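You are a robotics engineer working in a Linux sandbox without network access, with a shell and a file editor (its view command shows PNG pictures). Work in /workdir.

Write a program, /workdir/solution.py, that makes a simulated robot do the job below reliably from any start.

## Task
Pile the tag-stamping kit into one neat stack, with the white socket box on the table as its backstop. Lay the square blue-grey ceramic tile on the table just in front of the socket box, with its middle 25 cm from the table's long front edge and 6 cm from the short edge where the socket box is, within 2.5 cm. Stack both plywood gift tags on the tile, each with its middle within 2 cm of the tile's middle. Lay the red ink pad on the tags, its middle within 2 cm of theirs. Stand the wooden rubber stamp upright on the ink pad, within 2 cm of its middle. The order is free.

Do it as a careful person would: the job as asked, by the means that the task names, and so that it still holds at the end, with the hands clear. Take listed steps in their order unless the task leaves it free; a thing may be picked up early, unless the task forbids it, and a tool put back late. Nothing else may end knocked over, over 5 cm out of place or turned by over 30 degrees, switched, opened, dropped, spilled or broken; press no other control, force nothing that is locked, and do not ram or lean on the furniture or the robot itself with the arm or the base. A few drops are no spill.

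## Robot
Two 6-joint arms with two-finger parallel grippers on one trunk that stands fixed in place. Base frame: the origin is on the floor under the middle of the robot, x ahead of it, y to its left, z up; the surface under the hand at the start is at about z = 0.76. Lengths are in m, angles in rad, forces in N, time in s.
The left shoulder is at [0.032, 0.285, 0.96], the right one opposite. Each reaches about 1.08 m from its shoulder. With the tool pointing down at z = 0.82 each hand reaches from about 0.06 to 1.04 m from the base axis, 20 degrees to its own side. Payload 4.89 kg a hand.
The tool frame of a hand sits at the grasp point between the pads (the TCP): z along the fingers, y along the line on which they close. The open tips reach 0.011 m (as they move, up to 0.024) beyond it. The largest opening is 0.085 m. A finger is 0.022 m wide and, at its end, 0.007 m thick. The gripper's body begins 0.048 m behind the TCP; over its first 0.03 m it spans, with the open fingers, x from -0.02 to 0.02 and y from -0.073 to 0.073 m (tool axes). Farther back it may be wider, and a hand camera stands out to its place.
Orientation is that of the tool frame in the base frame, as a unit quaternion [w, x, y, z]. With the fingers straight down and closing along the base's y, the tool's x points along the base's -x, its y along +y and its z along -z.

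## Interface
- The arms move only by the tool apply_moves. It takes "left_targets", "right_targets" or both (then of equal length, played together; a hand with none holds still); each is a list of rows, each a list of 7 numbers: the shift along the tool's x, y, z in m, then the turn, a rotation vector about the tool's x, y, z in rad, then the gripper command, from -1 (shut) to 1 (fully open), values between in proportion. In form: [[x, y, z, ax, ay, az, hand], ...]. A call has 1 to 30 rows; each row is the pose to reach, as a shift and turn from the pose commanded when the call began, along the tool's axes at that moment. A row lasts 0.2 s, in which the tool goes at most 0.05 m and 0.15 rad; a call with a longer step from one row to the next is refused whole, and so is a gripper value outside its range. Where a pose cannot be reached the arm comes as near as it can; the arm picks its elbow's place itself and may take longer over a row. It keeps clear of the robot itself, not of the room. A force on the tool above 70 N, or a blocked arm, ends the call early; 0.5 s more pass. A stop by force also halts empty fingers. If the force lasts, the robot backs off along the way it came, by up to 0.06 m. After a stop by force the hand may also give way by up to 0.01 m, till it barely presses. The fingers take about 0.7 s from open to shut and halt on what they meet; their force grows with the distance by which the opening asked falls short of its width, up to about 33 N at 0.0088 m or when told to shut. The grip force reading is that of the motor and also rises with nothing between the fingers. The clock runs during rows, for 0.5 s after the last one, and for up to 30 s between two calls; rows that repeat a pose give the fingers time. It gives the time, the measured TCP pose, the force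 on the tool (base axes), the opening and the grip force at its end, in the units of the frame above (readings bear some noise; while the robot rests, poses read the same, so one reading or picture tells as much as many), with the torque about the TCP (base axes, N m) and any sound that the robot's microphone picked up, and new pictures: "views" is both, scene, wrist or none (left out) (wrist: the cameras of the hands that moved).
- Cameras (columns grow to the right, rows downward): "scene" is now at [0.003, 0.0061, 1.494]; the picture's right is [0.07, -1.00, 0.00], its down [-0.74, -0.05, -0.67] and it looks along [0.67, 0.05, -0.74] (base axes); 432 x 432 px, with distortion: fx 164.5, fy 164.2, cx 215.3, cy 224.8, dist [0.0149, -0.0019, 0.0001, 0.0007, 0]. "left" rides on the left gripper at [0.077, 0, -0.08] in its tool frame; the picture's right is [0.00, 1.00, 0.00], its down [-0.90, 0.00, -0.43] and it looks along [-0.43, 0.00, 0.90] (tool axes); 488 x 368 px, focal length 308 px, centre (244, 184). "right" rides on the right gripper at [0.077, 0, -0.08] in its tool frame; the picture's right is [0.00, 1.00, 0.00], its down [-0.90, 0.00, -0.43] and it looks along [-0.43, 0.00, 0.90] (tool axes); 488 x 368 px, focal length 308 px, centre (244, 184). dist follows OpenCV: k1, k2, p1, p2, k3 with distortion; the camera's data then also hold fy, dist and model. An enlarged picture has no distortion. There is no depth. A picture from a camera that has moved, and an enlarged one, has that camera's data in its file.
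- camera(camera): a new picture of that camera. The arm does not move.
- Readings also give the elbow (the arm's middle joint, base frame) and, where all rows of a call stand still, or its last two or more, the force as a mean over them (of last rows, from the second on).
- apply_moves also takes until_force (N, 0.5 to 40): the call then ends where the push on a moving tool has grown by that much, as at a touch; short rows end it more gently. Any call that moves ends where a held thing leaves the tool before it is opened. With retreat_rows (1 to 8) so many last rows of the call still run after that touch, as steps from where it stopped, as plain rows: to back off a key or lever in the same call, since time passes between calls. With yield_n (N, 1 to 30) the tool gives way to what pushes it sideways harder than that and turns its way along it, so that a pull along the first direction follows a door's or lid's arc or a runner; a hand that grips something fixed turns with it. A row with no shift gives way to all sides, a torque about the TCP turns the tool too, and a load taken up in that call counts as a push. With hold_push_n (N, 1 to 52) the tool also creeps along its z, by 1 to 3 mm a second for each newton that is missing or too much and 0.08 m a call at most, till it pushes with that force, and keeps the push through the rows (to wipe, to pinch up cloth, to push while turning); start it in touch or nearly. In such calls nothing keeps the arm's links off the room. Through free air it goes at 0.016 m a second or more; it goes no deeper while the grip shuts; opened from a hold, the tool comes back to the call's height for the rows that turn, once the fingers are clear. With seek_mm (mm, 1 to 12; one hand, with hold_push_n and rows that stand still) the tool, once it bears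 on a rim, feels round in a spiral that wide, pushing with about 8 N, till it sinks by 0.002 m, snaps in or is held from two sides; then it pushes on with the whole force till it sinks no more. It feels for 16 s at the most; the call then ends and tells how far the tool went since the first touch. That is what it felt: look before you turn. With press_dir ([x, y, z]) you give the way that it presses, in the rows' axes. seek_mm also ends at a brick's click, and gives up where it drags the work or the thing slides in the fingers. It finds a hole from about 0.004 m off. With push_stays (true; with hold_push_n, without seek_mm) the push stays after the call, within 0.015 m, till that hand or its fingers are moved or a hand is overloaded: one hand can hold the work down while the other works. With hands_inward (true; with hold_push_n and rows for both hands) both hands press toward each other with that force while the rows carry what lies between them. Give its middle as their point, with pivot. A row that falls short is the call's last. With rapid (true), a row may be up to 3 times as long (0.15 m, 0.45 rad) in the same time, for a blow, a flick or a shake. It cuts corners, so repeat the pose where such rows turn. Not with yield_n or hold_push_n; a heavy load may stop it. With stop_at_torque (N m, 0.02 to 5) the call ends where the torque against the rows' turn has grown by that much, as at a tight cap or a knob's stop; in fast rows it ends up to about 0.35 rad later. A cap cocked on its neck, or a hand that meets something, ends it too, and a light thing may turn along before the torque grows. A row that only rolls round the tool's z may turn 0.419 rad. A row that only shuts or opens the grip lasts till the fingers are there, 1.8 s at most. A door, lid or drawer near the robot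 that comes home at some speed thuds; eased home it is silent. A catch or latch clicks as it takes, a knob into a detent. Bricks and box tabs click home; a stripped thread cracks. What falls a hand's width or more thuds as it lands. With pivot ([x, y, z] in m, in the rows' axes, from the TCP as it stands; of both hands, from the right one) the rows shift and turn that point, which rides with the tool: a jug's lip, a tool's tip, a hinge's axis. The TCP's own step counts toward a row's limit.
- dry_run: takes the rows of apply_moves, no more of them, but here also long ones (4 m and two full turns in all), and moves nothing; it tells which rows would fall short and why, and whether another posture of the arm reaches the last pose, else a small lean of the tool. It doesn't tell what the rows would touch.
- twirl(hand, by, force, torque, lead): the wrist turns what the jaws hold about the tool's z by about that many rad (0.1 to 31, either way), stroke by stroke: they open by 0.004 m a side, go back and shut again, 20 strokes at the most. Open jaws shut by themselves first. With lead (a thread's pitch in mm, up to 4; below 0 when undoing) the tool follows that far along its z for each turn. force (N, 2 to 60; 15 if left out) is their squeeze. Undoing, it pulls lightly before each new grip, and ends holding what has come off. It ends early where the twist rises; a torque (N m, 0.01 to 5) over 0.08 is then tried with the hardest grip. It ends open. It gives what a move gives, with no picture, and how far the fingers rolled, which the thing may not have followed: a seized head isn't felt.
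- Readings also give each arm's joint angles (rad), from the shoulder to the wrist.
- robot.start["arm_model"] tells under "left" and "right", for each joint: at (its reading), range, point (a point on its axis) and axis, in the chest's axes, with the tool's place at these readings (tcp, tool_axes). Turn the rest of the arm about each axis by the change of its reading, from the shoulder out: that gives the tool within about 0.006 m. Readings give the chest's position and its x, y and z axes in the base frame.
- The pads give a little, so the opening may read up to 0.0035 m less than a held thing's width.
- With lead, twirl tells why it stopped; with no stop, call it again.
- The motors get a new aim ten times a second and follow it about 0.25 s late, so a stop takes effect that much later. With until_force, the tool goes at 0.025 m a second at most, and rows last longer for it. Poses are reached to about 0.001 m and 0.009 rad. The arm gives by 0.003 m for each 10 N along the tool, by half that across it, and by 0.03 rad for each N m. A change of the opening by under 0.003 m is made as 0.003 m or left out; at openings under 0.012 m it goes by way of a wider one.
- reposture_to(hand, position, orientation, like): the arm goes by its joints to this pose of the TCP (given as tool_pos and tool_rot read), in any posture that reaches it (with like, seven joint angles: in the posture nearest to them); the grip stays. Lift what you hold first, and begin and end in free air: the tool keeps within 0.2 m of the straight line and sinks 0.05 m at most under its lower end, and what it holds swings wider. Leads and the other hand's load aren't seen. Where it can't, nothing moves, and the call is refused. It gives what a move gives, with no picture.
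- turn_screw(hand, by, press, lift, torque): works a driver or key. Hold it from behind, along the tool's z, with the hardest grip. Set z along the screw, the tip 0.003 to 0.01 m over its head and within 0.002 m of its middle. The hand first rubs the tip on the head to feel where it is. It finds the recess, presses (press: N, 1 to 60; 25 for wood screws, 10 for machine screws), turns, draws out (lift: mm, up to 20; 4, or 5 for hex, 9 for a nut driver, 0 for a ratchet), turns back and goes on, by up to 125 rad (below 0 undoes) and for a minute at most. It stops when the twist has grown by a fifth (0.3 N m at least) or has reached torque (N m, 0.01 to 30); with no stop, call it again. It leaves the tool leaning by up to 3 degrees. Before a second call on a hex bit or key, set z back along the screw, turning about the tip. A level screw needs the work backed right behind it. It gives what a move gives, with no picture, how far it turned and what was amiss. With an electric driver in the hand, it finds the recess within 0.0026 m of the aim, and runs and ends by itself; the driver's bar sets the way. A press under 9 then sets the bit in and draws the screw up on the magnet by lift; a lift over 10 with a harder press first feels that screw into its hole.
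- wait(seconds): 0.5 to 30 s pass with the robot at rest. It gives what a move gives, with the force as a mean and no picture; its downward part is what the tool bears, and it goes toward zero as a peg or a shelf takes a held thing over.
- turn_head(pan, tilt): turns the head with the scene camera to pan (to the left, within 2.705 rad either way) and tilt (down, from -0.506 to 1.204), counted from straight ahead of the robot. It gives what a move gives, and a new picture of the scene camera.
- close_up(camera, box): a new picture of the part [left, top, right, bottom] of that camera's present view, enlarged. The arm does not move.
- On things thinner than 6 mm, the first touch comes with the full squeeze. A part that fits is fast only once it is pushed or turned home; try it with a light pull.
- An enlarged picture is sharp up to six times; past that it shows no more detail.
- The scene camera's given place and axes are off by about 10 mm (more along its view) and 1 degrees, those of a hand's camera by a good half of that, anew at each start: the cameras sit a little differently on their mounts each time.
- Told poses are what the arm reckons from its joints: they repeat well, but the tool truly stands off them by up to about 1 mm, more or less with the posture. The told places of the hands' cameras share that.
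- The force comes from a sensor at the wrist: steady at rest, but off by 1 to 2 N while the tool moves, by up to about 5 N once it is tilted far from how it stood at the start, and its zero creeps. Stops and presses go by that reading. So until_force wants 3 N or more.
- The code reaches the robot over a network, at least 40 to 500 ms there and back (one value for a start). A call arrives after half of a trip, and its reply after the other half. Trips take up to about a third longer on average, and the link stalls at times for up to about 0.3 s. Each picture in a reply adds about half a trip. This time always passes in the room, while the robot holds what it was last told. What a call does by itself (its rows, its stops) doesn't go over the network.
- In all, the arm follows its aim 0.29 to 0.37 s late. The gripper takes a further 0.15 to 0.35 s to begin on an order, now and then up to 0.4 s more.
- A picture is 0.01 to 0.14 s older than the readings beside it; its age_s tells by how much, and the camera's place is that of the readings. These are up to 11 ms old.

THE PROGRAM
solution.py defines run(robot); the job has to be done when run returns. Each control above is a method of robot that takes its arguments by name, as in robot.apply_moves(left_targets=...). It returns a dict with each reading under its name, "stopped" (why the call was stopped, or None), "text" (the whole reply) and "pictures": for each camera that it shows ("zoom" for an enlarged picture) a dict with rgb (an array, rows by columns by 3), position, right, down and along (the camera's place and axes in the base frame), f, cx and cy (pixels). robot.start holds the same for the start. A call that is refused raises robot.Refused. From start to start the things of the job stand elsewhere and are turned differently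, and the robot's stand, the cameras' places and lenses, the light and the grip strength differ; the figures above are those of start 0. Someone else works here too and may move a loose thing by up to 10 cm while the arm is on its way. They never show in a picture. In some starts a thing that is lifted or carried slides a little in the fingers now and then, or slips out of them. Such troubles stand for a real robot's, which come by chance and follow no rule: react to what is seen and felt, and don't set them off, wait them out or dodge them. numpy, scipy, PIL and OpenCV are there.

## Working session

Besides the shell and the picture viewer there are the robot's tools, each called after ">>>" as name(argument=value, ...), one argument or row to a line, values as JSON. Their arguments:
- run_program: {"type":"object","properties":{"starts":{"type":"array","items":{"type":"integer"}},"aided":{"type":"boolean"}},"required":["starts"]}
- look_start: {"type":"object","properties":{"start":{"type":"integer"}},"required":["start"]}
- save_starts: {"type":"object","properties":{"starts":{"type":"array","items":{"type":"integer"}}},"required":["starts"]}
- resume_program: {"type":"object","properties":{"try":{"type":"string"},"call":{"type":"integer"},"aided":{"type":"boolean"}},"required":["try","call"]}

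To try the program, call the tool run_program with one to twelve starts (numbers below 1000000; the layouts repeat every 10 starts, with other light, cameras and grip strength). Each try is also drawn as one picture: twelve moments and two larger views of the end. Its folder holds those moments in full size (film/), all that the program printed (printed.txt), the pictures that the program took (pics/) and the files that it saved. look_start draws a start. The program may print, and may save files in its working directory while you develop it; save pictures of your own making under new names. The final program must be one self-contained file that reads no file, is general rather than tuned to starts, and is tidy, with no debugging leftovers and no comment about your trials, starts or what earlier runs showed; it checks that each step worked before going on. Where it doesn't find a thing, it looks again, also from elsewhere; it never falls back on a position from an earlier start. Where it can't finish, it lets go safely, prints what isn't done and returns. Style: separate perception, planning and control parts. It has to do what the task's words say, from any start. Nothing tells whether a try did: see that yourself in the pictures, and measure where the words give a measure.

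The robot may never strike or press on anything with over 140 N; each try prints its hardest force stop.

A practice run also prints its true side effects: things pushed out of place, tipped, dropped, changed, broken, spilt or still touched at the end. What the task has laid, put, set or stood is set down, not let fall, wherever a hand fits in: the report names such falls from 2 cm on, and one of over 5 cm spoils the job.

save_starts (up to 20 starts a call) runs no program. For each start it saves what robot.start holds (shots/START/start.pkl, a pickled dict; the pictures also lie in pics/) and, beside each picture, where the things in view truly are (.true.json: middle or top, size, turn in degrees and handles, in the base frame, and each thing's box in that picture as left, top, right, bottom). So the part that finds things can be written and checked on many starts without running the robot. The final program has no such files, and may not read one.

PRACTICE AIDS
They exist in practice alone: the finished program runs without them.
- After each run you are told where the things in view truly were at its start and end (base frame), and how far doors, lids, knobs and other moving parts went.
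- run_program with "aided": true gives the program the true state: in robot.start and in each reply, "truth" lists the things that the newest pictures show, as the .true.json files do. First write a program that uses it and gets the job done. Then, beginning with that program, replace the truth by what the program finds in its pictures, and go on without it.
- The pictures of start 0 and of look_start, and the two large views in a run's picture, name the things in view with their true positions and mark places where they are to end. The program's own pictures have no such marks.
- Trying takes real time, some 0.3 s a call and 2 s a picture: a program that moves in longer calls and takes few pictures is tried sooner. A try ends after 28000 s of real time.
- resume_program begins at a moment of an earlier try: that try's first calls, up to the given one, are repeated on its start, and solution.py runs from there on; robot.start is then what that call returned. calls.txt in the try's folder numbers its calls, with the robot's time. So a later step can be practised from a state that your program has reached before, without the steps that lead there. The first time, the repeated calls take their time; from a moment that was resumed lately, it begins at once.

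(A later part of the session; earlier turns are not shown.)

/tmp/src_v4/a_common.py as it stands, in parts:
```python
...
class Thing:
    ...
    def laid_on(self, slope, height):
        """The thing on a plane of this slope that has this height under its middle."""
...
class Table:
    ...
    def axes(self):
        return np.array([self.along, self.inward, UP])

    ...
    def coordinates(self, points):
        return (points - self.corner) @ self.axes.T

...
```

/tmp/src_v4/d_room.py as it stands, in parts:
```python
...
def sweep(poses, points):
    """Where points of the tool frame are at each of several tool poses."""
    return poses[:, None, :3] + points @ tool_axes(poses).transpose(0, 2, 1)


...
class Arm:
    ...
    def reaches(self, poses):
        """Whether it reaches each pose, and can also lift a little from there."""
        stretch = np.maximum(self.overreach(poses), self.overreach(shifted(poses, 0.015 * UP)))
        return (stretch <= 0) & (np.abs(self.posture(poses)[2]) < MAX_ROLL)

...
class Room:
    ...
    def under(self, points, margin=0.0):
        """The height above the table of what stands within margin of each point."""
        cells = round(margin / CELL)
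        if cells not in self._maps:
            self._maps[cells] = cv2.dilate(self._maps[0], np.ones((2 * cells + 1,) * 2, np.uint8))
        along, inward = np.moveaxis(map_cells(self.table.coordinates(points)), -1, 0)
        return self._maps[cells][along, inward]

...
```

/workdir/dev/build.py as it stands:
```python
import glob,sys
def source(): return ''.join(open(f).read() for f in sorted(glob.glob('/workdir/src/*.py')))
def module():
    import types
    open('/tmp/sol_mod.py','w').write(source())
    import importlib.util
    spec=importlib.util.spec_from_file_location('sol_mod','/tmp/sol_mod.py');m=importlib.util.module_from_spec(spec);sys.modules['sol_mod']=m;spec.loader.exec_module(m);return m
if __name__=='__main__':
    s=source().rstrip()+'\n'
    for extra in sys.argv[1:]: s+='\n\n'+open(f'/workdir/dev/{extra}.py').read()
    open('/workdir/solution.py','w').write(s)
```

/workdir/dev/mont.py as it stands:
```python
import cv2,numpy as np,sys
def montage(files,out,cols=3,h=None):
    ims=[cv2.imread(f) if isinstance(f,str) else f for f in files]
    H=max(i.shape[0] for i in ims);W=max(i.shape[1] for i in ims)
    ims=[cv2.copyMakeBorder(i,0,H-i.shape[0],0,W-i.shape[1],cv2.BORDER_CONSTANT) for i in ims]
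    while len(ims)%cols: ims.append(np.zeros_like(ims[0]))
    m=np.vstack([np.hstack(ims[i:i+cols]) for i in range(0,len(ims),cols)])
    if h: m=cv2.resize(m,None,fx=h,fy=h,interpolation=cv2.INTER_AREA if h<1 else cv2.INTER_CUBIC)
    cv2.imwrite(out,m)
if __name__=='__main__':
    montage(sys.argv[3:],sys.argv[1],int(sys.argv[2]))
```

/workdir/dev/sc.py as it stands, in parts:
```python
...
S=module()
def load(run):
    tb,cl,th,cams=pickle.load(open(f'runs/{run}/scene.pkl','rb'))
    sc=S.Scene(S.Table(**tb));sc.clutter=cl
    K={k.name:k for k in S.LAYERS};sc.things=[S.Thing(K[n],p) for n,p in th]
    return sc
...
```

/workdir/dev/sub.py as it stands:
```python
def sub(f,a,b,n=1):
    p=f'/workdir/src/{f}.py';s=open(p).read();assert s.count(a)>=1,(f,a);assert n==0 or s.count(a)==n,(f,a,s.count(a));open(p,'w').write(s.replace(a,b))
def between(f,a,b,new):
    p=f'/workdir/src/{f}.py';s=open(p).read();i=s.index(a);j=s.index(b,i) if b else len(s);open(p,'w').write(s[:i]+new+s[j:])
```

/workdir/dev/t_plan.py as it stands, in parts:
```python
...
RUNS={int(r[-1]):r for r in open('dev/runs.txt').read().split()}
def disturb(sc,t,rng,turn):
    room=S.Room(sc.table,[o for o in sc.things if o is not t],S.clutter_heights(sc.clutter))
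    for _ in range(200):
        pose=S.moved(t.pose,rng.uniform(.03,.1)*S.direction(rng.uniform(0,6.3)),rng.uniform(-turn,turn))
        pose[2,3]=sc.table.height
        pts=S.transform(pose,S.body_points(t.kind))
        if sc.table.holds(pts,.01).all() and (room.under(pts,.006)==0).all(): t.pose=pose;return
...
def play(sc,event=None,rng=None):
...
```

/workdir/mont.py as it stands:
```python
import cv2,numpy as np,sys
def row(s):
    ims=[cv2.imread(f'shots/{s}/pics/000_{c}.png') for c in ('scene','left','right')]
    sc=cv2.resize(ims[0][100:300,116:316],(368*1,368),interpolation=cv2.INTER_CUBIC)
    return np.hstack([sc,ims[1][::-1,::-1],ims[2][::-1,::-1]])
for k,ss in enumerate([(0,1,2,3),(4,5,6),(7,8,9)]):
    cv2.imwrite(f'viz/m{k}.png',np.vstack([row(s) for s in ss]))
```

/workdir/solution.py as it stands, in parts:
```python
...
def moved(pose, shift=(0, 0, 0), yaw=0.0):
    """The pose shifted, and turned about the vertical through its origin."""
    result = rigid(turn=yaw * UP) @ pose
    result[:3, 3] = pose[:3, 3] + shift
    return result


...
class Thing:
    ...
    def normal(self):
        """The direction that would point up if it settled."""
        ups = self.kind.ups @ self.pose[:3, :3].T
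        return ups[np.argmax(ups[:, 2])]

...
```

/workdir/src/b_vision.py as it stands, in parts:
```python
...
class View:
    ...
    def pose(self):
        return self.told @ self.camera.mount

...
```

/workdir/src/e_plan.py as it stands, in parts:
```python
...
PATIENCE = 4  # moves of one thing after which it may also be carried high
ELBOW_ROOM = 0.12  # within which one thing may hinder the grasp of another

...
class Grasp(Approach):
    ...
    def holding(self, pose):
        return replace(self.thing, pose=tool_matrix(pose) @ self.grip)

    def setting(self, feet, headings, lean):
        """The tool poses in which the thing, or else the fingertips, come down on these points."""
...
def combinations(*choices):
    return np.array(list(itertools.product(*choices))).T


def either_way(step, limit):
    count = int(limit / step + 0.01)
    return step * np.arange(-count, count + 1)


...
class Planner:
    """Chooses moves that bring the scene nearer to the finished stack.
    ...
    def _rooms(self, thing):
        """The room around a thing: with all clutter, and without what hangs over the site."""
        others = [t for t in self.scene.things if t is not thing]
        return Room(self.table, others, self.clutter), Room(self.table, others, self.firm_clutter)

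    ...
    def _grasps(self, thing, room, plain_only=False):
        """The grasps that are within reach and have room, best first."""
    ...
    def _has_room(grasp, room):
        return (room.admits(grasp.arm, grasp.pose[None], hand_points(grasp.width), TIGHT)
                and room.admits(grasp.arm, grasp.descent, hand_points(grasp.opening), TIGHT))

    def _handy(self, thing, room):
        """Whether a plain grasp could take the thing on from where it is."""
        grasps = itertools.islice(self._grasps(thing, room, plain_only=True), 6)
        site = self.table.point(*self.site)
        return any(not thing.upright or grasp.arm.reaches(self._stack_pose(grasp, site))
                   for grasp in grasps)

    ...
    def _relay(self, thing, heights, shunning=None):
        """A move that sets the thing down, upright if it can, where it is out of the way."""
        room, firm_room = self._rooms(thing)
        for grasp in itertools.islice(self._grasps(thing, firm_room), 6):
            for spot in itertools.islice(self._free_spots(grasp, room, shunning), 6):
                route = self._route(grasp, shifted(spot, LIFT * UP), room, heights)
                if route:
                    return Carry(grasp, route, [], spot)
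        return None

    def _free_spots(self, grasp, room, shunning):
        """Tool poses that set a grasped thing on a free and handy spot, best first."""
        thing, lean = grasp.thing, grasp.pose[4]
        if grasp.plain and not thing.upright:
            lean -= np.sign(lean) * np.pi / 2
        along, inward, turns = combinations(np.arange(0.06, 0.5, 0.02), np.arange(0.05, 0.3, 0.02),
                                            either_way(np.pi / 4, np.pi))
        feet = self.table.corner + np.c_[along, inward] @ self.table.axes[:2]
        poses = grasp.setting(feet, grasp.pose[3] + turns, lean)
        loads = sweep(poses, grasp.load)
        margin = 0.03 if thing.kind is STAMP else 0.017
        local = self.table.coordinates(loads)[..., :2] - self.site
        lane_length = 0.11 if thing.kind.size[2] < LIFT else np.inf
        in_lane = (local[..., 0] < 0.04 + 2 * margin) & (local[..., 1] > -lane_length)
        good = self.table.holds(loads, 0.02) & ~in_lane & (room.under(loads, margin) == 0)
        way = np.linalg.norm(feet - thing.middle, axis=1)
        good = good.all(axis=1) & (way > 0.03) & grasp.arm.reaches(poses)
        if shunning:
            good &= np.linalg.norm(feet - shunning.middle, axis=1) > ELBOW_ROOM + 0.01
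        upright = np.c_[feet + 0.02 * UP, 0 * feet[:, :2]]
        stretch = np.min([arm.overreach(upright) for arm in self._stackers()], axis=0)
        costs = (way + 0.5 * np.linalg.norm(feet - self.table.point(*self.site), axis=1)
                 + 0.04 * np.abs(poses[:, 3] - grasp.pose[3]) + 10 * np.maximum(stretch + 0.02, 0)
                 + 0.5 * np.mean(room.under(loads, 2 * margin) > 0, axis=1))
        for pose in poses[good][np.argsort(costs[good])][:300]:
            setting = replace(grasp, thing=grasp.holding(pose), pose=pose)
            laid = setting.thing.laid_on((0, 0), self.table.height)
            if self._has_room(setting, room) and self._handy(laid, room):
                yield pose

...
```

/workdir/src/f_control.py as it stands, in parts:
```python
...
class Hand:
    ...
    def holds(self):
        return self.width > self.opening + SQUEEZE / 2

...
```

View /workdir/viz/a.png

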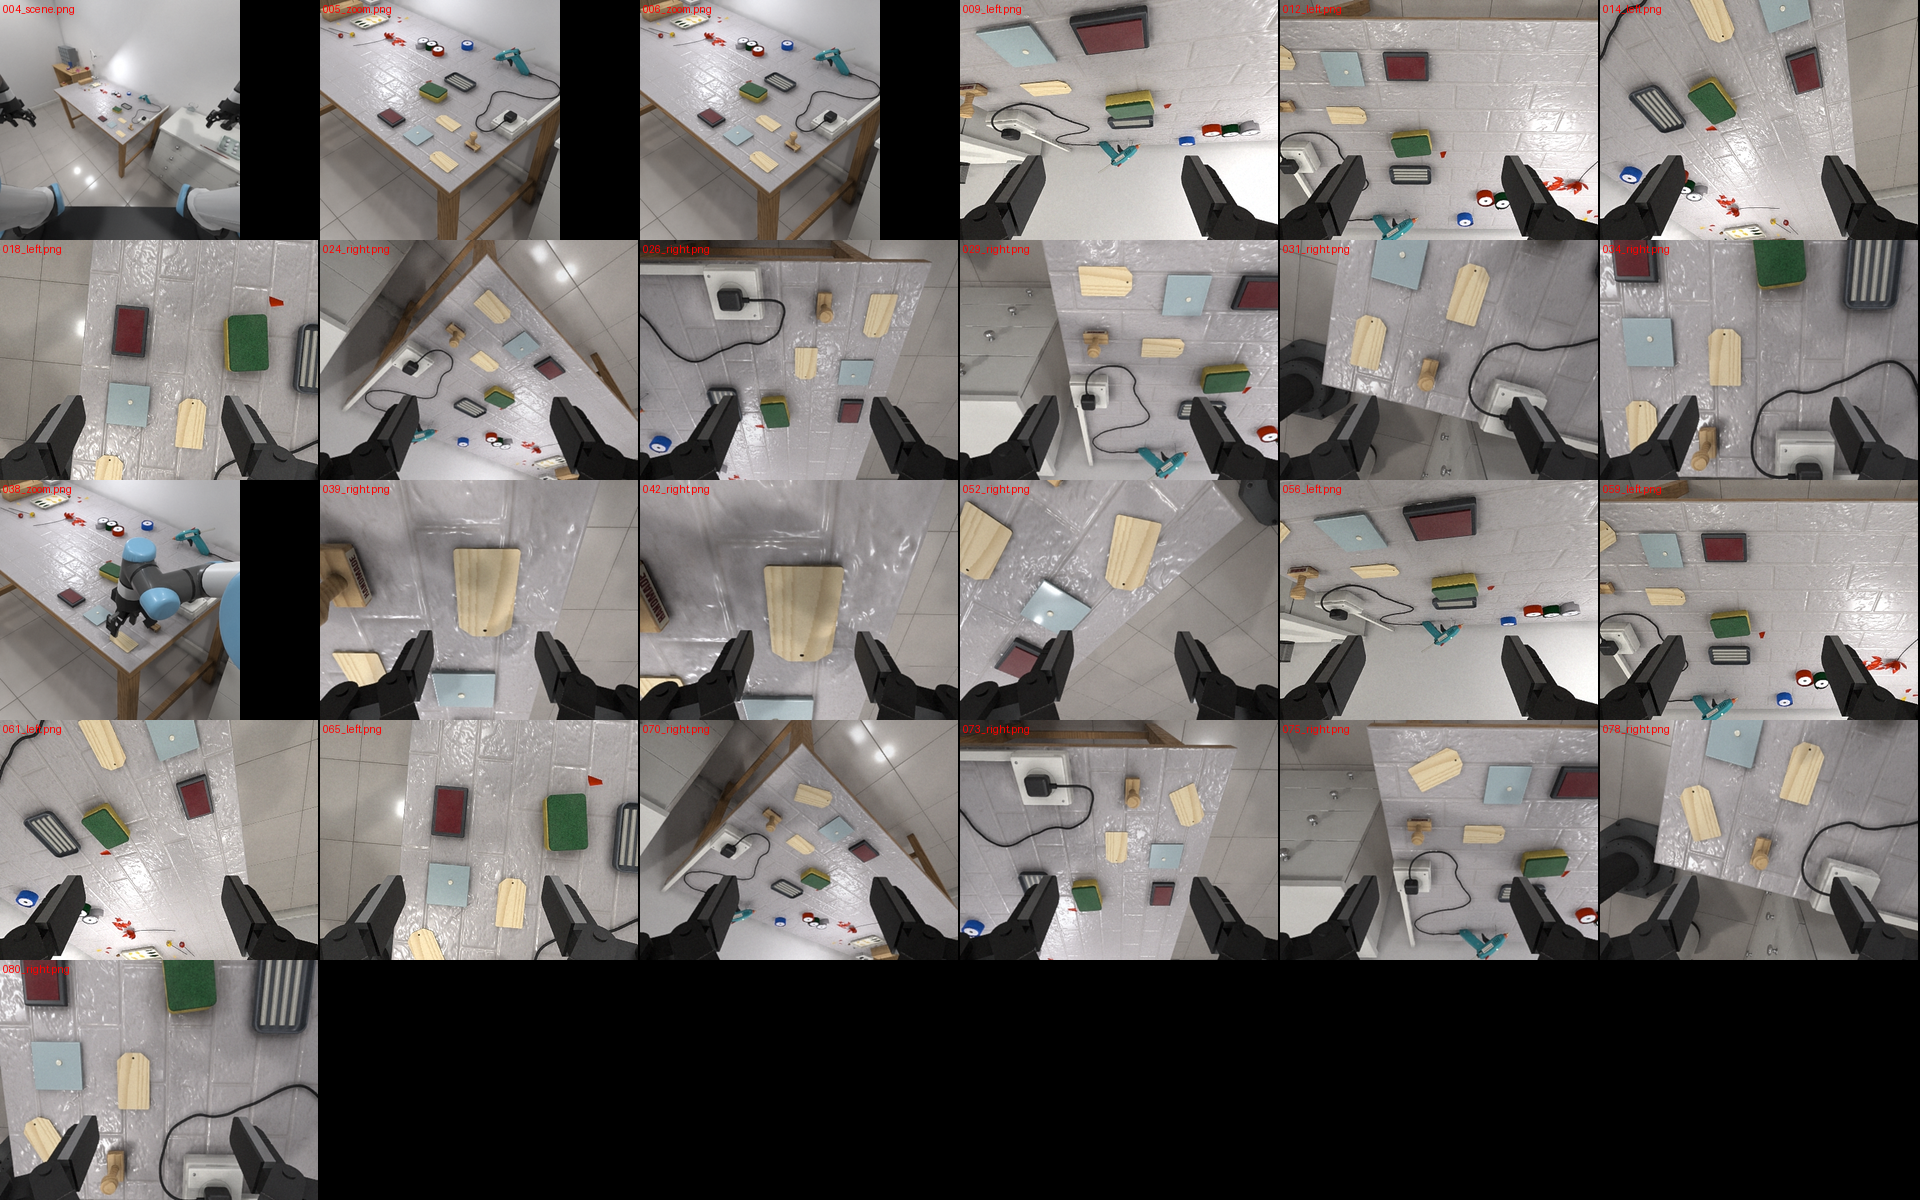

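```bash
cd /workdir; cp solution.py /tmp/solution_v4_clean.py; python3 dev/build.py debug; cat dev/sc.py; cat dev/t_plan.py; ls dev
```

```text
import sys,pickle,numpy as np,cv2
from build import module
from mont import montage
S=module()
def load(run):
    tb,cl,th,cams=pickle.load(open(f'runs/{run}/scene.pkl','rb'))
    sc=S.Scene(S.Table(**tb));sc.clutter=cl
    K={k.name:k for k in S.LAYERS};sc.things=[S.Thing(K[n],p) for n,p in th]
    return sc
def draw(sc):
    h=S.Room(sc.table,sc.things,S.clutter_heights(sc.clutter))._maps[0][60:760,80:560]
    return np.ascontiguousarray(cv2.applyColorMap(np.clip(h/0.075*255,0,255).astype('u1'),cv2.COLORMAP_TURBO).transpose(1,0,2)[::-1,::-1])
if __name__=='__main__':
    montage([draw(load(r)) for r in sys.argv[1:]],'viz/a.png',2)
def parts(state,name):
    import types
    H={a.side:S.Hand(types.SimpleNamespace(start=state),a) for a in S.ARMS}
    return H[name].parts[:6] if name in H else [p for h in H.values() for p in h.parts]
"""Plan whole jobs offline on surveyed scenes; with a count, on randomly disturbed ones."""
import sys,time,numpy as np
from multiprocessing import Pool
from sc import S,load
RUNS={int(r[-1]):r for r in open('dev/runs.txt').read().split()}
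def disturb(sc,t,rng,turn):
    room=S.Room(sc.table,[o for o in sc.things if o is not t],S.clutter_heights(sc.clutter))
    for _ in range(200):
        pose=S.moved(t.pose,rng.uniform(.03,.1)*S.direction(rng.uniform(0,6.3)),rng.uniform(-turn,turn))
        pose[2,3]=sc.table.height
        pts=S.transform(pose,S.body_points(t.kind))
        if sc.table.holds(pts,.01).all() and (room.under(pts,.006)==0).all(): t.pose=pose;return
def slip(sc,P,m,rng):
    a=m.approach;way=[a.pose,*m.route]+[S.shifted(m.spot,x) for x in m.lane]
    path=S.densify(way);near=S.densify(way[-5:]) if m.lane else path
    path=near if rng.random()<.6 else path
    for _ in range(50):
        pose=S.moved(a.holding(path[rng.integers(len(path))]).pose,np.r_[rng.normal(0,.008,2),0],rng.normal(0,.2))
        if a.thing.kind is S.STAMP and rng.random()<.7:
            pose=S.rigid(pose[:3,3]+np.r_[rng.normal(0,.03,2),0],rng.uniform(0,6.3)*S.UP)@S.rigid((0,.03,0),(np.pi/2,0,0))
        old=a.thing.pose;sc.put(a.thing,pose);t=a.thing;pts=S.transform(t.pose,S.body_points(t.kind))
        if sc.table.holds(t.middle,.012) and S.Room(sc.table,[],P.clutter).clears(pts,0).all() and (t.kind is not S.STAMP or t.normal[2]>.97): return '  moved by slip %s (%.3f %.3f) y%.0f tilt%.0f z%.3f'%(t.kind.name,*sc.table.coordinates(t.middle)[:2],np.degrees(S.bearing(t.pose[:,0 if t.upright else 2]))-45,np.degrees(t.tilt),t.bottom-sc.table.height)
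        t.pose=old
    sc.put(a.thing,a.holding(m.spot).pose);return ''
def play(sc,event=None,rng=None):
    P=S.Planner(sc);loc=lambda p:'(%.3f %.3f)'%tuple(sc.table.coordinates(p)[:2]);n=0;slips=0;out=[];high=0;T=time.time()
    while len(P.stack())<5 and n<(30 if rng else 18):
        t0=time.time();m=P.next_move();n+=1
        if m is None: out.append('  NONE');break
        if event and event(n,m): out.append('  moved %s to %s y%.0f'%(m.approach.thing.kind.name,loc(m.approach.thing.middle),np.degrees(m.approach.thing.yaw)-45));continue
        a=m.approach;P.arm=a.arm;P.note_attempt(a)
        d='  %4.1fs %s %s %s h%.0f l%.0f o%.0f'%(time.time()-t0,a.arm.side,a.thing.kind.name,loc(a.thing.middle),np.degrees(a.pose[3]),np.degrees(a.pose[4]),a.opening*1000)
        if isinstance(m,S.Carry):
            z=max(a.holding(p).bottom for p in m.route)-.76;high+=z>.05
            d+=' off%.0f -> %s%s h%.0f z%.3f'%(a.grip[0,3]*1000,'STACK%+.0f'%(m.lane[1]@sc.table.along*1000) if m.lane else '',loc(a.holding(m.spot).middle),np.degrees(m.spot[3]),z)
            if rng and slips<3 and rng.random()<.35: slips+=1;d+='\n'+slip(sc,P,m,rng)
            else: sc.put(a.thing,a.holding(m.spot).pose)
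        else:
            d+=' slide %s'%(m.shift@sc.table.axes.T).round(3);a.thing.pose=sc._rested(S.replace(a.thing,pose=S.moved(a.thing.pose,m.shift)),sc.supports(a.thing)).pose
        out.append(d)
    return len(P.stack())==5,n,high,time.time()-T,out
def case(k):
    rng=np.random.default_rng(k);sc=load(RUNS[k%10])
    if k<10: return (k,)+play(sc)
    if k>=10000: return (k,)+play(sc,rng=rng)
    if k>=1000:
        C=load(RUNS[rng.integers(10)]).table;sc.table=C;done=[]
        for t in sc.things:
            room=S.Room(C,done,S.clutter_heights(sc.clutter))
            while True:
                a,b=rng.uniform(.04,.6 if t.kind is S.PAD else .43),rng.uniform(.04,.3)
                t.pose=S.rigid(C.point(a,b),(np.pi/4+(k>=5000)*rng.uniform(-3.2,3.2))*S.UP);pts=S.transform(t.pose,S.body_points(t.kind))
                far=min(np.linalg.norm(t.middle-(.032,.285*s,.96)) for s in(1,-1))
                if C.holds(pts,-.001).all() and (room.under(pts,.003)==0).all() and far<(1.08 if t.kind is S.PAD else 1.0) and np.hypot(a-.06,b-.25)>.065: break
            done.append(t)
        head='  moved: '+' '.join('%s(%.3f %.3f)'%(t.kind.name[-4:],*C.coordinates(t.middle)[:2]) for t in sc.things)+str(C.corner[:2].round(2))
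        r=play(sc);r[-1].insert(0,head);return (k,)+r
    when=rng.integers(1,7)
    def event(n,m):
        if n==when: disturb(sc,m.approach.thing,rng,(0,.5)[k//10%2]);return True
    return (k,)+play(sc,event)
if __name__=='__main__':
    ks=eval(sys.argv[1]);v=len(sys.argv)>2
    with Pool(2) as p:
        res=[]
        for k,ok,n,high,T,out in p.imap(case,ks):
            res.append((ok,n,high>0,T))
            if v or not ok or high or n>(16 if k>=10000 else 11):
                print(k,ok,n,'high',high,'%.0fs'%T);print('\n'.join(out if v else [l for l in '\n'.join(out).split('\n') if 'moved' in l or 'z0.09' in l]+out[-2:]*(not ok)),flush=True)
    print(len(res),np.mean(res,0).round(2))
build.py
calls.py
chroma.py
col.py
cord.py
cord2.py
debug.py
e1.py
e2.py
e3.py
e4.py
e5.py
e6.py
ends.py
exp_base.py
g.py
grips.py
inhand.py
judge.py
layouts.py
lg.py
meas.py
measure.py
mkres.sh
mont.py
pp.py
reach0.py
recarve.py
res.py
res_.py
runs.txt
sc.py
sheet.py
show.py
side.py
sub.py
t5.py
t_fallen.py
t_plan.py
t_stamp.py
t_survey.py
t_track.py
truth.py
```

>>> run_program(
  starts=[978],
  aided=true,
)

```text
start 978: the program ran to its end; ended at 181 s after 66 calls; force stops 0; side effects: none; picture: runs/028_start978/film.png
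truly, at the start (base frame, m): drip tile middle [0.824, 0.081, 0.763], turned -135.0 degrees; craft table top top [1.354, 0.202, 0.76], turned -135.0 degrees; plywood gift tag middle [0.89, -0.018, 0.761], turned -135.0 degrees; plywood gift tag middle [0.707, -0.001, 0.761], turned -135.0 degrees; ink pad middle [0.912, 0.181, 0.767], turned -135.0 degrees; rubber stamp middle [0.769, -0.097, 0.792], turned -135.0 degrees; glue gun plug middle [0.863, -0.226, 0.803], turned -135.0 degrees
truly, at the end (base frame, m): drip tile middle [0.824, 0.081, 0.763], turned -135.0 degrees; craft table top top [1.354, 0.202, 0.76], turned -135.0 degrees; plywood gift tag middle [0.89, -0.018, 0.761], turned -135.0 degrees; plywood gift tag middle [0.74, 0.027, 0.761], turned -46.0 degrees; ink pad middle [0.912, 0.181, 0.767], turned -135.0 degrees; rubber stamp middle [0.769, -0.097, 0.792], turned -135.0 degrees; pencil middle [0.484, -0.654, 0.824], turned -132.0 degrees; foam bud middle [0.499, -0.732, 0.839], turned -135.0 degrees; foam bud middle [0.463, -0.767, 0.839], turned -135.0 degrees; foam bud middle [0.534, -0.767, 0.839], turned -135.0 degrees; foam bud tray middle [0.516, -0.785, 0.835], turned -135.0 degrees; foam bud middle [0.499, -0.803, 0.839], turned -135.0 degrees; foam bud middle [0.569, -0.803, 0.839], turned -135.0 degrees; foam bud middle [0.534, -0.838, 0.839], turned -135.0 degrees
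truly, parts that move: glue gun switch turns from -12 (shut) to 12 (open) degrees: 12 at the start, 12 to 12 on the way, 12 at the end; loaded glue stick slides from 0 (shut) to 62 (open) mm: 0 at the start, 0 to 0 on the way, 0 at the end
survey z 0.7603 site [0.047 0.243] corner [ 0.5902 -0.0217] 
#33 c R t tag (0.099 0.068 0.001) h45 l10 o68 off0 -> (0.140 0.070 0.001) h135 z0.016
Stopped: the next layer cannot be found or reached. Not on the stack: tile, gift tag, gift tag, ink pad, stamp.
calls 67 cpu 40
```

```bash
cd /workdir; cat dev/runs.txt; ls runs/028_start978; export OMP_NUM_THREADS=1; python3 dev/sc.py 028_start978 024_start48; cat > /tmp/an.py <<'E'
import sys;sys.path.insert(0,'/workdir/dev')
from sc import S,load
import numpy as np,itertools
for run in ('028_start978','024_start48'):
    sc=load(run);P=S.Planner(sc)
    print(run,sc.table.corner,P.site,sc.clutter.sum())
    for t in sc.things:
        room,firm=P._rooms(t)
        g=list(itertools.islice(P._grasps(t,firm),50))
        print(' ',t.kind.name,sc.table.coordinates(t.middle).round(3),round(np.degrees(t.yaw)),round(np.degrees(t.tilt)),'grasps',len(g),[ (x.arm.side[0],round(np.degrees(x.pose[3])),round(np.degrees(x.pose[4])),len(list(itertools.islice(P._free_spots(x,room,None),6)))) for x in g[:6]])
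E
python3 /tmp/an.py
```

```text
008_start0 008_start2 008_start4 008_start6 009_start1 009_start3 009_start5 009_start7 009_start8 009_start9
calls.txt
film
film.png
log.pkl
pics
printed.txt
scene.pkl
solution.py
028_start978 [ 0.59017525 -0.02171541  0.7603078 ] [0.047 0.243] 9899
  tile [0.239 0.094 0.003] 45 0 grasps 50 [('r', 45, 0, 6), ('r', -45, 0, 6), ('r', 135, 0, 6), ('r', -135, 0, 6), ('l', -45, 0, 6), ('l', 45, 0, 6)]
  gift tag [0.216 0.211 0.001] -135 0 grasps 50 [('r', 45, 10, 6), ('r', -135, -10, 6), ('r', 45, 5, 6), ('r', 45, 10, 6), ('r', -135, -15, 6), ('r', -135, -5, 6)]
  gift tag [0.098 0.07  0.001] -135 0 grasps 50 [('r', 45, 10, 4), ('r', 45, -10, 4), ('r', -135, 10, 4), ('l', 45, 10, 6), ('r', -135, -10, 4), ('l', -135, 10, 6)]
  ink pad [0.372 0.086 0.007] 45 0 grasps 50 [('l', 45, 0, 6), ('l', -135, 0, 6), ('l', 45, 5, 6), ('l', -135, 5, 6), ('l', 45, -5, 6), ('l', -135, -5, 6)]
  stamp [0.074 0.181 0.032] 45 0 grasps 50 [('r', 45, 0, 0), ('r', -135, 0, 0), ('l', 45, 0, 0), ('r', 45, 5, 0), ('l', -135, 0, 0), ('r', 45, -5, 0)]
024_start48 [ 0.5891316  -0.0208492   0.76031359] [0.047 0.243] 9597
  tile [0.238 0.094 0.003] 45 0 grasps 50 [('r', 45, 0, 6), ('r', -45, 0, 6), ('r', 135, 0, 6), ('r', -135, 0, 6), ('l', -45, 0, 6), ('l', 45, 0, 6)]
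  gift tag [0.215 0.211 0.001] -135 0 grasps 50 [('r', 45, 10, 6), ('r', -135, -10, 6), ('r', 45, 5, 6), ('r', 45, 10, 6), ('r', -135, -15, 6), ('r', -135, -5, 6)]
  gift tag [0.097 0.07  0.001] -135 0 grasps 50 [('r', 45, 10, 6), ('r', 45, -10, 6), ('r', -135, 10, 6), ('l', 45, 10, 6), ('r', -135, -10, 6), ('l', -135, 10, 6)]
  ink pad [0.371 0.086 0.007] 45 0 grasps 50 [('l', 45, 0, 6), ('l', -135, 0, 6), ('l', 45, 5, 6), ('l', -135, 5, 6), ('l', 45, -5, 6), ('l', -135, -5, 6)]
  stamp [0.074 0.181 0.032] 45 0 grasps 50 [('r', 45, 0, 0), ('r', -135, 0, 0), ('l', 45, 0, 6), ('r', 45, 5, 0), ('l', -135, 0, 6), ('r', 45, -5, 0)]
```

View /workdir/viz/a.png

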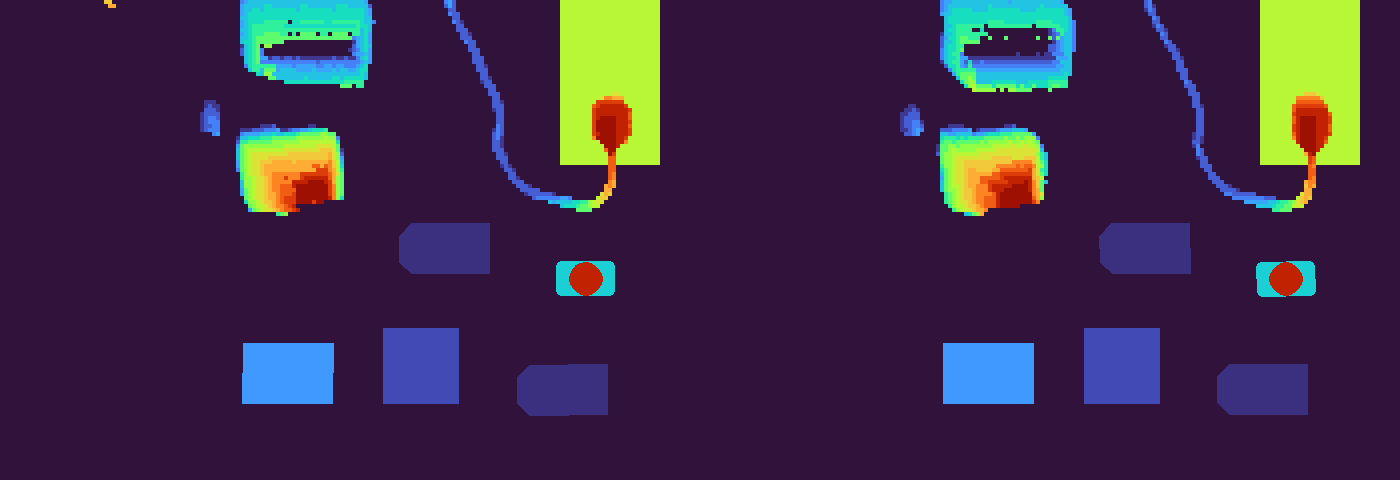

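```bash
cd /workdir; export OMP_NUM_THREADS=1; cat > /tmp/an2.py <<'E'
import sys;sys.path.insert(0,'/workdir/dev')
from sc import S,load
import numpy as np,itertools
from dataclasses import replace
for run in ('028_start978','024_start48'):
    sc=load(run);P=S.Planner(sc);T=sc.table
    t=sc.things[-1];room,firm=P._rooms(t)
    for grasp in list(itertools.islice(P._grasps(t,firm),3))[::2]:
      for margin in (0.03,0.02,0.012):
        along, inward, turns = S.combinations(np.arange(0.06, 0.5, 0.02), np.arange(0.05, 0.3, 0.02), S.either_way(np.pi / 4, np.pi))
        feet = T.corner + np.c_[along, inward] @ T.axes[:2]
        poses = grasp.setting(feet, grasp.pose[3] + turns, grasp.pose[4]);loads=S.sweep(poses,grasp.load)
        local = T.coordinates(loads)[..., :2] - P.site
        in_lane = (local[..., 0] < 0.04 + 2 * margin)
        good=(T.holds(loads, 0.02) & ~in_lane & (room.under(loads, margin) == 0)).all(axis=1)
        r=good&grasp.arm.reaches(poses)
        a=[];b=[]
        for i in np.flatnonzero(r):
            s=replace(grasp,thing=grasp.holding(poses[i]),pose=poses[i])
            if P._has_room(s,room):
                a.append(i)
                if len(a)<150 and P._handy(s.thing.laid_on((0,0),T.height),room): b.append(i)
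        pl=lambda I:sorted({(round(float(along[i]),2),round(float(inward[i]),2)) for i in I})[:8]
        print(run,grasp.arm.side,margin,'free',good.sum(),'reach',r.sum(),'room',len(a),pl(a),'handy',len(b),pl(b))
E
time python3 /tmp/an2.py; ls runs/*/scene.pkl | wc -l; ls -d runs/02[34]_* | tr '\n' ' '
```

```text
028_start978 right 0.03 free 187 reach 0 room 0 [] handy 0 []
028_start978 right 0.02 free 354 reach 0 room 0 [] handy 0 []
028_start978 right 0.012 free 534 reach 38 room 38 [(0.14, 0.13), (0.14, 0.15), (0.14, 0.17), (0.14, 0.19), (0.14, 0.21), (0.16, 0.11), (0.16, 0.13), (0.16, 0.15)] handy 38 [(0.14, 0.13), (0.14, 0.15), (0.14, 0.17), (0.14, 0.19), (0.14, 0.21), (0.16, 0.11), (0.16, 0.13), (0.16, 0.15)]
028_start978 left 0.03 free 187 reach 0 room 0 [] handy 0 []
028_start978 left 0.02 free 354 reach 2 room 2 [(0.46, 0.05)] handy 2 [(0.46, 0.05)]
028_start978 left 0.012 free 534 reach 44 room 44 [(0.14, 0.13), (0.14, 0.15), (0.14, 0.17), (0.14, 0.19), (0.16, 0.11), (0.16, 0.13), (0.16, 0.15), (0.46, 0.05)] handy 44 [(0.14, 0.13), (0.14, 0.15), (0.14, 0.17), (0.14, 0.19), (0.16, 0.11), (0.16, 0.13), (0.16, 0.15), (0.46, 0.05)]
024_start48 right 0.03 free 186 reach 0 room 0 [] handy 0 []
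024_start48 right 0.02 free 354 reach 0 room 0 [] handy 0 []
024_start48 right 0.012 free 538 reach 38 room 38 [(0.14, 0.13), (0.14, 0.15), (0.14, 0.17), (0.14, 0.19), (0.14, 0.21), (0.16, 0.11), (0.16, 0.13), (0.16, 0.15)] handy 38 [(0.14, 0.13), (0.14, 0.15), (0.14, 0.17), (0.14, 0.19), (0.14, 0.21), (0.16, 0.11), (0.16, 0.13), (0.16, 0.15)]
024_start48 left 0.03 free 186 reach 8 room 8 [(0.48, 0.05)] handy 8 [(0.48, 0.05)]
024_start48 left 0.02 free 354 reach 10 room 10 [(0.46, 0.05), (0.48, 0.05)] handy 10 [(0.46, 0.05), (0.48, 0.05)]
024_start48 left 0.012 free 538 reach 54 room 52 [(0.14, 0.13), (0.14, 0.15), (0.14, 0.17), (0.14, 0.19), (0.16, 0.11), (0.16, 0.13), (0.16, 0.15), (0.46, 0.05)] handy 52 [(0.14, 0.13), (0.14, 0.15), (0.14, 0.17), (0.14, 0.19), (0.16, 0.11), (0.16, 0.13), (0.16, 0.15), (0.46, 0.05)]
52
runs/023_start30 runs/023_start31 runs/023_start32 runs/023_start33 runs/023_start34 runs/023_start35 runs/023_start36 runs/023_start37 runs/023_start38 runs/023_start39 runs/024_start40 runs/024_start41 runs/024_start42 runs/024_start43 runs/024_start44 runs/024_start45 runs/024_start46 runs/024_start47 runs/024_start48 runs/024_start49 
real	0m8.123s
user	0m7.132s
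sys	0m0.225s
```

```bash
cd /workdir; export OMP_NUM_THREADS=1; cp /tmp/solution_v4_clean.py solution.py; python3 - <<'E'
p='/workdir/dev/t_plan.py';s=open(p).read()
s=s.replace("RUNS={int(r[-1]):r for r in open('dev/runs.txt').read().split()}","""RUNS={int(r[-1]):r for r in open('dev/runs.txt').read().split()}
ALL=open('dev/runs_all.txt').read().split()
def pick(k):
    c=[r for r in ALL if int(r[-1])==k%10][::-1];return c[k//10%len(c)]""")
s=s.replace("rng=np.random.default_rng(k);sc=load(RUNS[k%10])\n    if k<10: return (k,)+play(sc)","""rng=np.random.default_rng(k);sc=load(pick(k))
    if k<10: return (k,)+play(sc)
    if k>=20000:
        d=np.r_[rng.normal(0,.004,2),0];sc.table.corner=sc.table.corner+d
        for t in sc.things: t.pose=S.moved(t.pose,d+np.r_[rng.normal(0,.001,2),0])
        when=rng.integers(1,9)
        def event(n,m):
            if n==when: disturb(sc,m.approach.thing,rng,(0,.5)[k//10%2]);return True
        return (k,)+play(sc,event,rng if k//20%2 else None)""")
open(p,'w').write(s)
E
ls runs/*/scene.pkl | cut -d/ -f2 | grep -E '^(008|009|023|024|028)' > dev/runs_all.txt; wc -l dev/runs_all.txt
(time python3 dev/t_plan.py "list(range(10))+list(range(20000,20120))") > /tmp/base_A.txt 2>&1; tail -60 /tmp/base_A.txt | cut -c1-170
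```

```text
31 dev/runs_all.txt
Still running in the background as job /tmp/bash_jobs.1000/836a1ceb60b3 (pid 7428).
```

```bash
cut -c1-150 /tmp/base_A.txt | tail -70
```

```text
8 False 2 high 0 3s
   1.2s right gift tag (0.098 0.070) h45 l10 o68 off0 -> (0.140 0.070) h-45 z0.016
  NONE
20009 False 7 high 0 96s
  moved ink pad to (0.641 0.195) y-0
  moved ink pad to (0.641 0.195) y-0
  NONE
20021 False 8 high 0 10s
  moved by slip tile (0.234 0.100) y-23 tilt0 z0.000
  moved by slip gift tag (0.044 0.200) y84 tilt6 z0.000
  moved by slip gift tag (0.068 0.070) y97 tilt0 z0.000
  moved ink pad to (0.547 0.224) y0
  moved ink pad to (0.547 0.224) y0
  NONE
20028 False 8 high 0 5s
  moved by slip stamp (0.050 0.216) y-91 tilt90 z0.027
  moved stamp to (0.120 0.188) y-1
  moved stamp to (0.120 0.188) y-1
  NONE
20048 False 2 high 0 3s
   1.0s right gift tag (0.098 0.071) h45 l10 o68 off0 -> (0.140 0.070) h-45 z0.016
  NONE
20059 False 6 high 0 8s
  moved ink pad to (0.629 0.254) y2
  moved ink pad to (0.629 0.254) y2
  NONE
20069 True 18 high 0 435s
  moved by slip gift tag (0.117 0.205) y-172 tilt0 z0.000
  moved tile to (0.277 0.138) y-0
  moved by slip tile (0.055 0.212) y-92 tilt0 z0.000
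  moved by slip tile (0.051 0.188) y-157 tilt0 z0.000
20078 False 2 high 0 3s
   1.2s right gift tag (0.100 0.072) h45 l10 o68 off0 -> (0.080 0.050) h45 z0.016
  NONE
20088 False 2 high 0 3s
   1.0s right gift tag (0.098 0.071) h45 l10 o68 off0 -> (0.120 0.050) h45 z0.016
  NONE
20098 False 2 high 0 3s
   1.2s right gift tag (0.099 0.069) h45 l10 o68 off0 -> (0.140 0.070) h-45 z0.016
  NONE
20107 False 9 high 0 5s
  moved by slip stamp (0.126 0.106) y57 tilt90 z0.000
  moved stamp to (0.171 0.134) y-213
  moved by slip gift tag (0.039 0.142) y86 tilt0 z0.000
   0.9s left ink pad (0.522 0.087) h45 l20 o78 off2 -> STACK-15(0.047 0.243) h-45 z0.028
  NONE
130 [0.92 7.99 0.   9.8 ]

real	12m1.918s
user	20m42.449s
sys	0m9.083s
```

```bash
cd /workdir; export OMP_NUM_THREADS=1; python3 - <<'E'
import sys; sys.path.insert(0,'dev')
from sub import sub
sub('e_plan','''ELBOW_ROOM = 0.12 ''','''SPACINGS = (1.0, 0.65, 0.4)  # shares of the wanted room around a thing that is set aside
ELBOW_ROOM = 0.12 ''')
sub('e_plan','''        for grasp in itertools.islice(self._grasps(thing, firm_room), 6):
            for spot in itertools.islice(self._free_spots(grasp, room, shunning), 6):
''','''        grasps = itertools.islice(self._grasps(thing, firm_room), 6)
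        for spacing, grasp in itertools.product(SPACINGS, grasps):
            for spot in itertools.islice(self._free_spots(grasp, room, spacing, shunning), 6):
''')
sub('e_plan','''    def _free_spots(self, grasp, room, shunning):''','''    def _free_spots(self, grasp, room, spacing, shunning):''')
sub('e_plan','''np.arange(0.06, 0.5, 0.02), np.arange(0.05, 0.3, 0.02),''','''np.arange(0.06, 0.6, 0.02), np.arange(0.05, 0.3, 0.02),''')
sub('e_plan','''        good = self.table.holds(loads, 0.02) & ~in_lane & (room.under(loads, margin) == 0)
''','''        free = room.under(loads, spacing * margin) == 0
        good = self.table.holds(loads, 0.02) & free & ~in_lane
''')
p='/workdir/dev/t_plan.py';s=open(p).read()
s=s.replace("        pose[2,3]=sc.table.height\n","        pose[2,3]-=S.Thing(t.kind,pose).bottom-sc.table.height\n        pose=S.Thing(t.kind,pose).laid_on((0,0),sc.table.height).pose\n")
open(p,'w').write(s)
E
python3 dev/t_plan.py "[8,20048,20078,20088]" v | cut -c1-150; python3 dev/t_plan.py "[20000+10*i+8 for i in range(30)]+[20107]" | cut -c1-150
```

```text
8 True 6 high 0 5s
   4.0s left stamp (0.074 0.181) h45 l0 o44 off-0 -> (0.460 0.050) h-45 z0.028
   0.1s right tile (0.239 0.094) h45 l0 o85 off0 -> STACK-0(0.047 0.243) h-45 z0.016
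   0.2s right gift tag (0.216 0.211) h45 l10 o68 off0 -> STACK-0(0.047 0.243) h-45 z0.018
   0.1s right gift tag (0.098 0.070) h45 l10 o68 off0 -> STACK-0(0.047 0.243) h-45 z0.021
   0.1s left ink pad (0.372 0.086) h45 l5 o78 off0 -> STACK-15(0.047 0.243) h-45 z0.024
   0.0s left stamp (0.460 0.050) h-45 l5 o44 off0 -> STACK-0(0.041 0.241) h-45 z0.047
20048 True 7 high 0 6s
   4.9s left stamp (0.073 0.183) h45 l0 o44 off0 -> (0.460 0.050) h-45 z0.028
   0.3s right tile (0.239 0.095) h45 l0 o85 off0 -> STACK-0(0.047 0.243) h-45 z0.016
   0.4s right gift tag (0.215 0.210) h45 l10 o68 off0 -> STACK-0(0.047 0.243) h-45 z0.018
  moved gift tag to (0.129 0.074) y-180
   0.1s right gift tag (0.129 0.074) h45 l10 o68 off0 -> STACK-0(0.047 0.243) h-45 z0.021
   0.1s left ink pad (0.372 0.085) h45 l10 o78 off1 -> STACK-15(0.047 0.243) h-45 z0.024
   0.1s left stamp (0.460 0.050) h-45 l10 o44 off1 -> STACK-0(0.041 0.241) h-45 z0.047
20078 True 9 high 0 4s
   3.1s left stamp (0.075 0.183) h45 l0 o44 off0 -> (0.460 0.050) h-45 z0.028
   0.2s right tile (0.240 0.095) h45 l0 o85 off0 -> STACK-0(0.047 0.243) h-45 z0.016
   0.3s right gift tag (0.218 0.212) h46 l10 o68 off0 -> STACK-0(0.047 0.243) h-45 z0.018
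   0.1s right gift tag (0.100 0.072) h45 l10 o68 off0 -> STACK-0(0.047 0.243) h-45 z0.021
   0.1s left ink pad (0.376 0.086) h45 l10 o78 off1 -> STACK-11(0.047 0.243) h-45 z0.024
  moved stamp to (0.519 0.090) y-61
   0.1s left stamp (0.519 0.090) h-16 l15 o44 off2 -> STACK-0(0.041 0.243) h-45 z0.047
  moved by slip stamp (0.045 0.210) y-93 tilt0 z0.027
   0.4s right stamp (0.045 0.210) h-48 l0 o44 off0 -> STACK-0(0.041 0.243) h-45 z0.047
  moved by slip stamp (0.040 0.161) y-82 tilt0 z0.000
   0.0s right stamp (0.040 0.161) h-37 l0 o44 off0 -> STACK-0(0.041 0.243) h-45 z0.047
20088 True 7 high 0 5s
   4.1s left stamp (0.073 0.180) h45 l0 o44 off-0 -> (0.460 0.050) h-45 z0.028
   0.1s right tile (0.238 0.093) h45 l0 o85 off0 -> STACK-0(0.047 0.243) h-45 z0.016
   0.3s right gift tag (0.216 0.211) h45 l10 o68 off0 -> STACK-0(0.047 0.243) h-45 z0.018
   0.1s right gift tag (0.098 0.071) h45 l10 o68 off0 -> STACK-0(0.047 0.243) h-45 z0.021
  moved ink pad to (0.349 0.053) y-0
   0.1s left ink pad (0.349 0.053) h45 l5 o78 off0 -> STACK-15(0.047 0.243) h-45 z0.024
   0.1s left stamp (0.460 0.050) h-45 l5 o44 off0 -> STACK-0(0.041 0.241) h-45 z0.047
4 [1.   7.25 0.   4.99]
20278 False 7 high 0 5s
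  moved by slip stamp (0.401 0.169) y-66 tilt90 z0.000
  moved gift tag to (0.153 0.177) y-192
   0.5s left ink pad (0.374 0.087) h45 l5 o69 off-10 -> STACK-11(0.047 0.243) h-45 z0.024
  NONE
31 [0.97 8.03 0.   4.92]
```

```bash
cd /workdir; export OMP_NUM_THREADS=1; (time timeout 3000 python3 dev/t_plan.py "range(1000,1160)") > /tmp/new_C.txt 2>&1; cut -c1-170 /tmp/new_C.txt | tail -70
```

```text
Still running in the background as job /tmp/bash_jobs.1000/d509b4f6227e (pid 7659).
```

```bash
cut -c1-170 /tmp/new_C.txt | tail -70
```

```text
1039 True 10 high 1 843s
  moved: tile(0.227 0.184)  tag(0.212 0.102)  tag(0.103 0.166)  pad(0.489 0.110) tamp(0.408 0.108)[ 0.51 -0.09]
   4.5s left ink pad (0.589 0.110) h45 l20 o78 off2 -> STACK-16(0.047 0.243) h-45 z0.090
1090 True 9 high 1 69s
  moved: tile(0.107 0.127)  tag(0.239 0.281)  tag(0.231 0.115)  pad(0.424 0.134) tamp(0.343 0.124)[ 0.51 -0.02]
   3.1s left ink pad (0.460 0.090) h-135 l0 o78 off0 -> STACK-15(0.047 0.243) h-45 z0.090
1113 True 10 high 1 530s
  moved: tile(0.220 0.215)  tag(0.238 0.097)  tag(0.117 0.108)  pad(0.466 0.195) tamp(0.366 0.120)[ 0.59 -0.02]
   2.6s left ink pad (0.550 0.171) h-155 l-45 o85 off13 -> (0.200 0.170) h-155 z0.090
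```

```bash
cut -c1-170 /tmp/new_C.txt | tail -n +10; cd /workdir; export OMP_NUM_THREADS=1; python3 dev/t_plan.py "[1090,20278]" v | cut -c1-150
```

```text
1138 True 11 high 1 646s
  moved: tile(0.266 0.271)  tag(0.133 0.090)  tag(0.114 0.194)  pad(0.557 0.180) tamp(0.289 0.128)[ 0.55 -0.06]
   3.0s left ink pad (0.646 0.143) h-155 l-50 o85 off4 -> (0.220 0.210) h-155 z0.090
160 [1.00e+00 6.39e+00 2.00e-02 2.35e+01]

real	32m55.473s
user	61m9.499s
sys	0m15.796s
1090 True 9 high 1 71s
  moved: tile(0.107 0.127)  tag(0.239 0.281)  tag(0.231 0.115)  pad(0.424 0.134) tamp(0.343 0.124)[ 0.51 -0.02]
   0.1s right tile (0.107 0.127) h45 l0 o85 off0 -> STACK-0(0.047 0.243) h-45 z0.016
   0.2s right gift tag (0.239 0.281) h45 l10 o68 off0 -> STACK-0(0.047 0.243) h-45 z0.018
   0.1s right gift tag (0.231 0.115) h45 l10 o68 off0 -> STACK-0(0.047 0.243) h-45 z0.021
  13.4s left ink pad (0.424 0.134) h45 l0 o78 off0 -> (0.460 0.130) h45 z0.016
  16.8s left ink pad (0.460 0.130) h45 l0 o78 off0 -> (0.460 0.090) h45 z0.016
  18.1s left ink pad (0.460 0.090) h45 l0 o78 off0 -> (0.460 0.130) h45 z0.016
  18.7s left ink pad (0.460 0.130) h-135 l0 o78 off0 -> (0.460 0.090) h-135 z0.016
   3.5s left ink pad (0.460 0.090) h-135 l0 o78 off0 -> STACK-15(0.047 0.243) h-45 z0.090
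   0.1s left stamp (0.343 0.124) h45 l0 o44 off0 -> STACK-0(0.045 0.237) h-45 z0.047
20278 False 7 high 0 3s
   2.2s left stamp (0.076 0.182) h45 l0 o44 off0 -> (0.480 0.050) h45 z0.028
  moved by slip stamp (0.401 0.169) y-66 tilt90 z0.000
   0.2s left tile (0.240 0.097) h-45 l5 o85 off0 -> STACK-0(0.047 0.243) h-45 z0.016
  moved gift tag to (0.153 0.177) y-192
   0.2s left gift tag (0.153 0.177) h33 l10 o68 off0 -> STACK-0(0.047 0.243) h-45 z0.018
   0.1s left gift tag (0.101 0.071) h45 l10 o68 off0 -> STACK-0(0.047 0.243) h-45 z0.021
   0.3s left ink pad (0.374 0.087) h45 l5 o69 off-10 -> STACK-11(0.047 0.243) h-45 z0.024
  NONE
2 [ 0.5   8.    0.5  37.14]
```

```bash
cd /workdir; export OMP_NUM_THREADS=1; (time timeout 3400 python3 dev/t_plan.py "range(20120,20520)") > /tmp/new_A.txt 2>&1; cut -c1-130 /tmp/new_A.txt | uniq | tail -90
```

```text
Still running in the background as job /tmp/bash_jobs.1000/d9e8a798470c (pid 8274).
```

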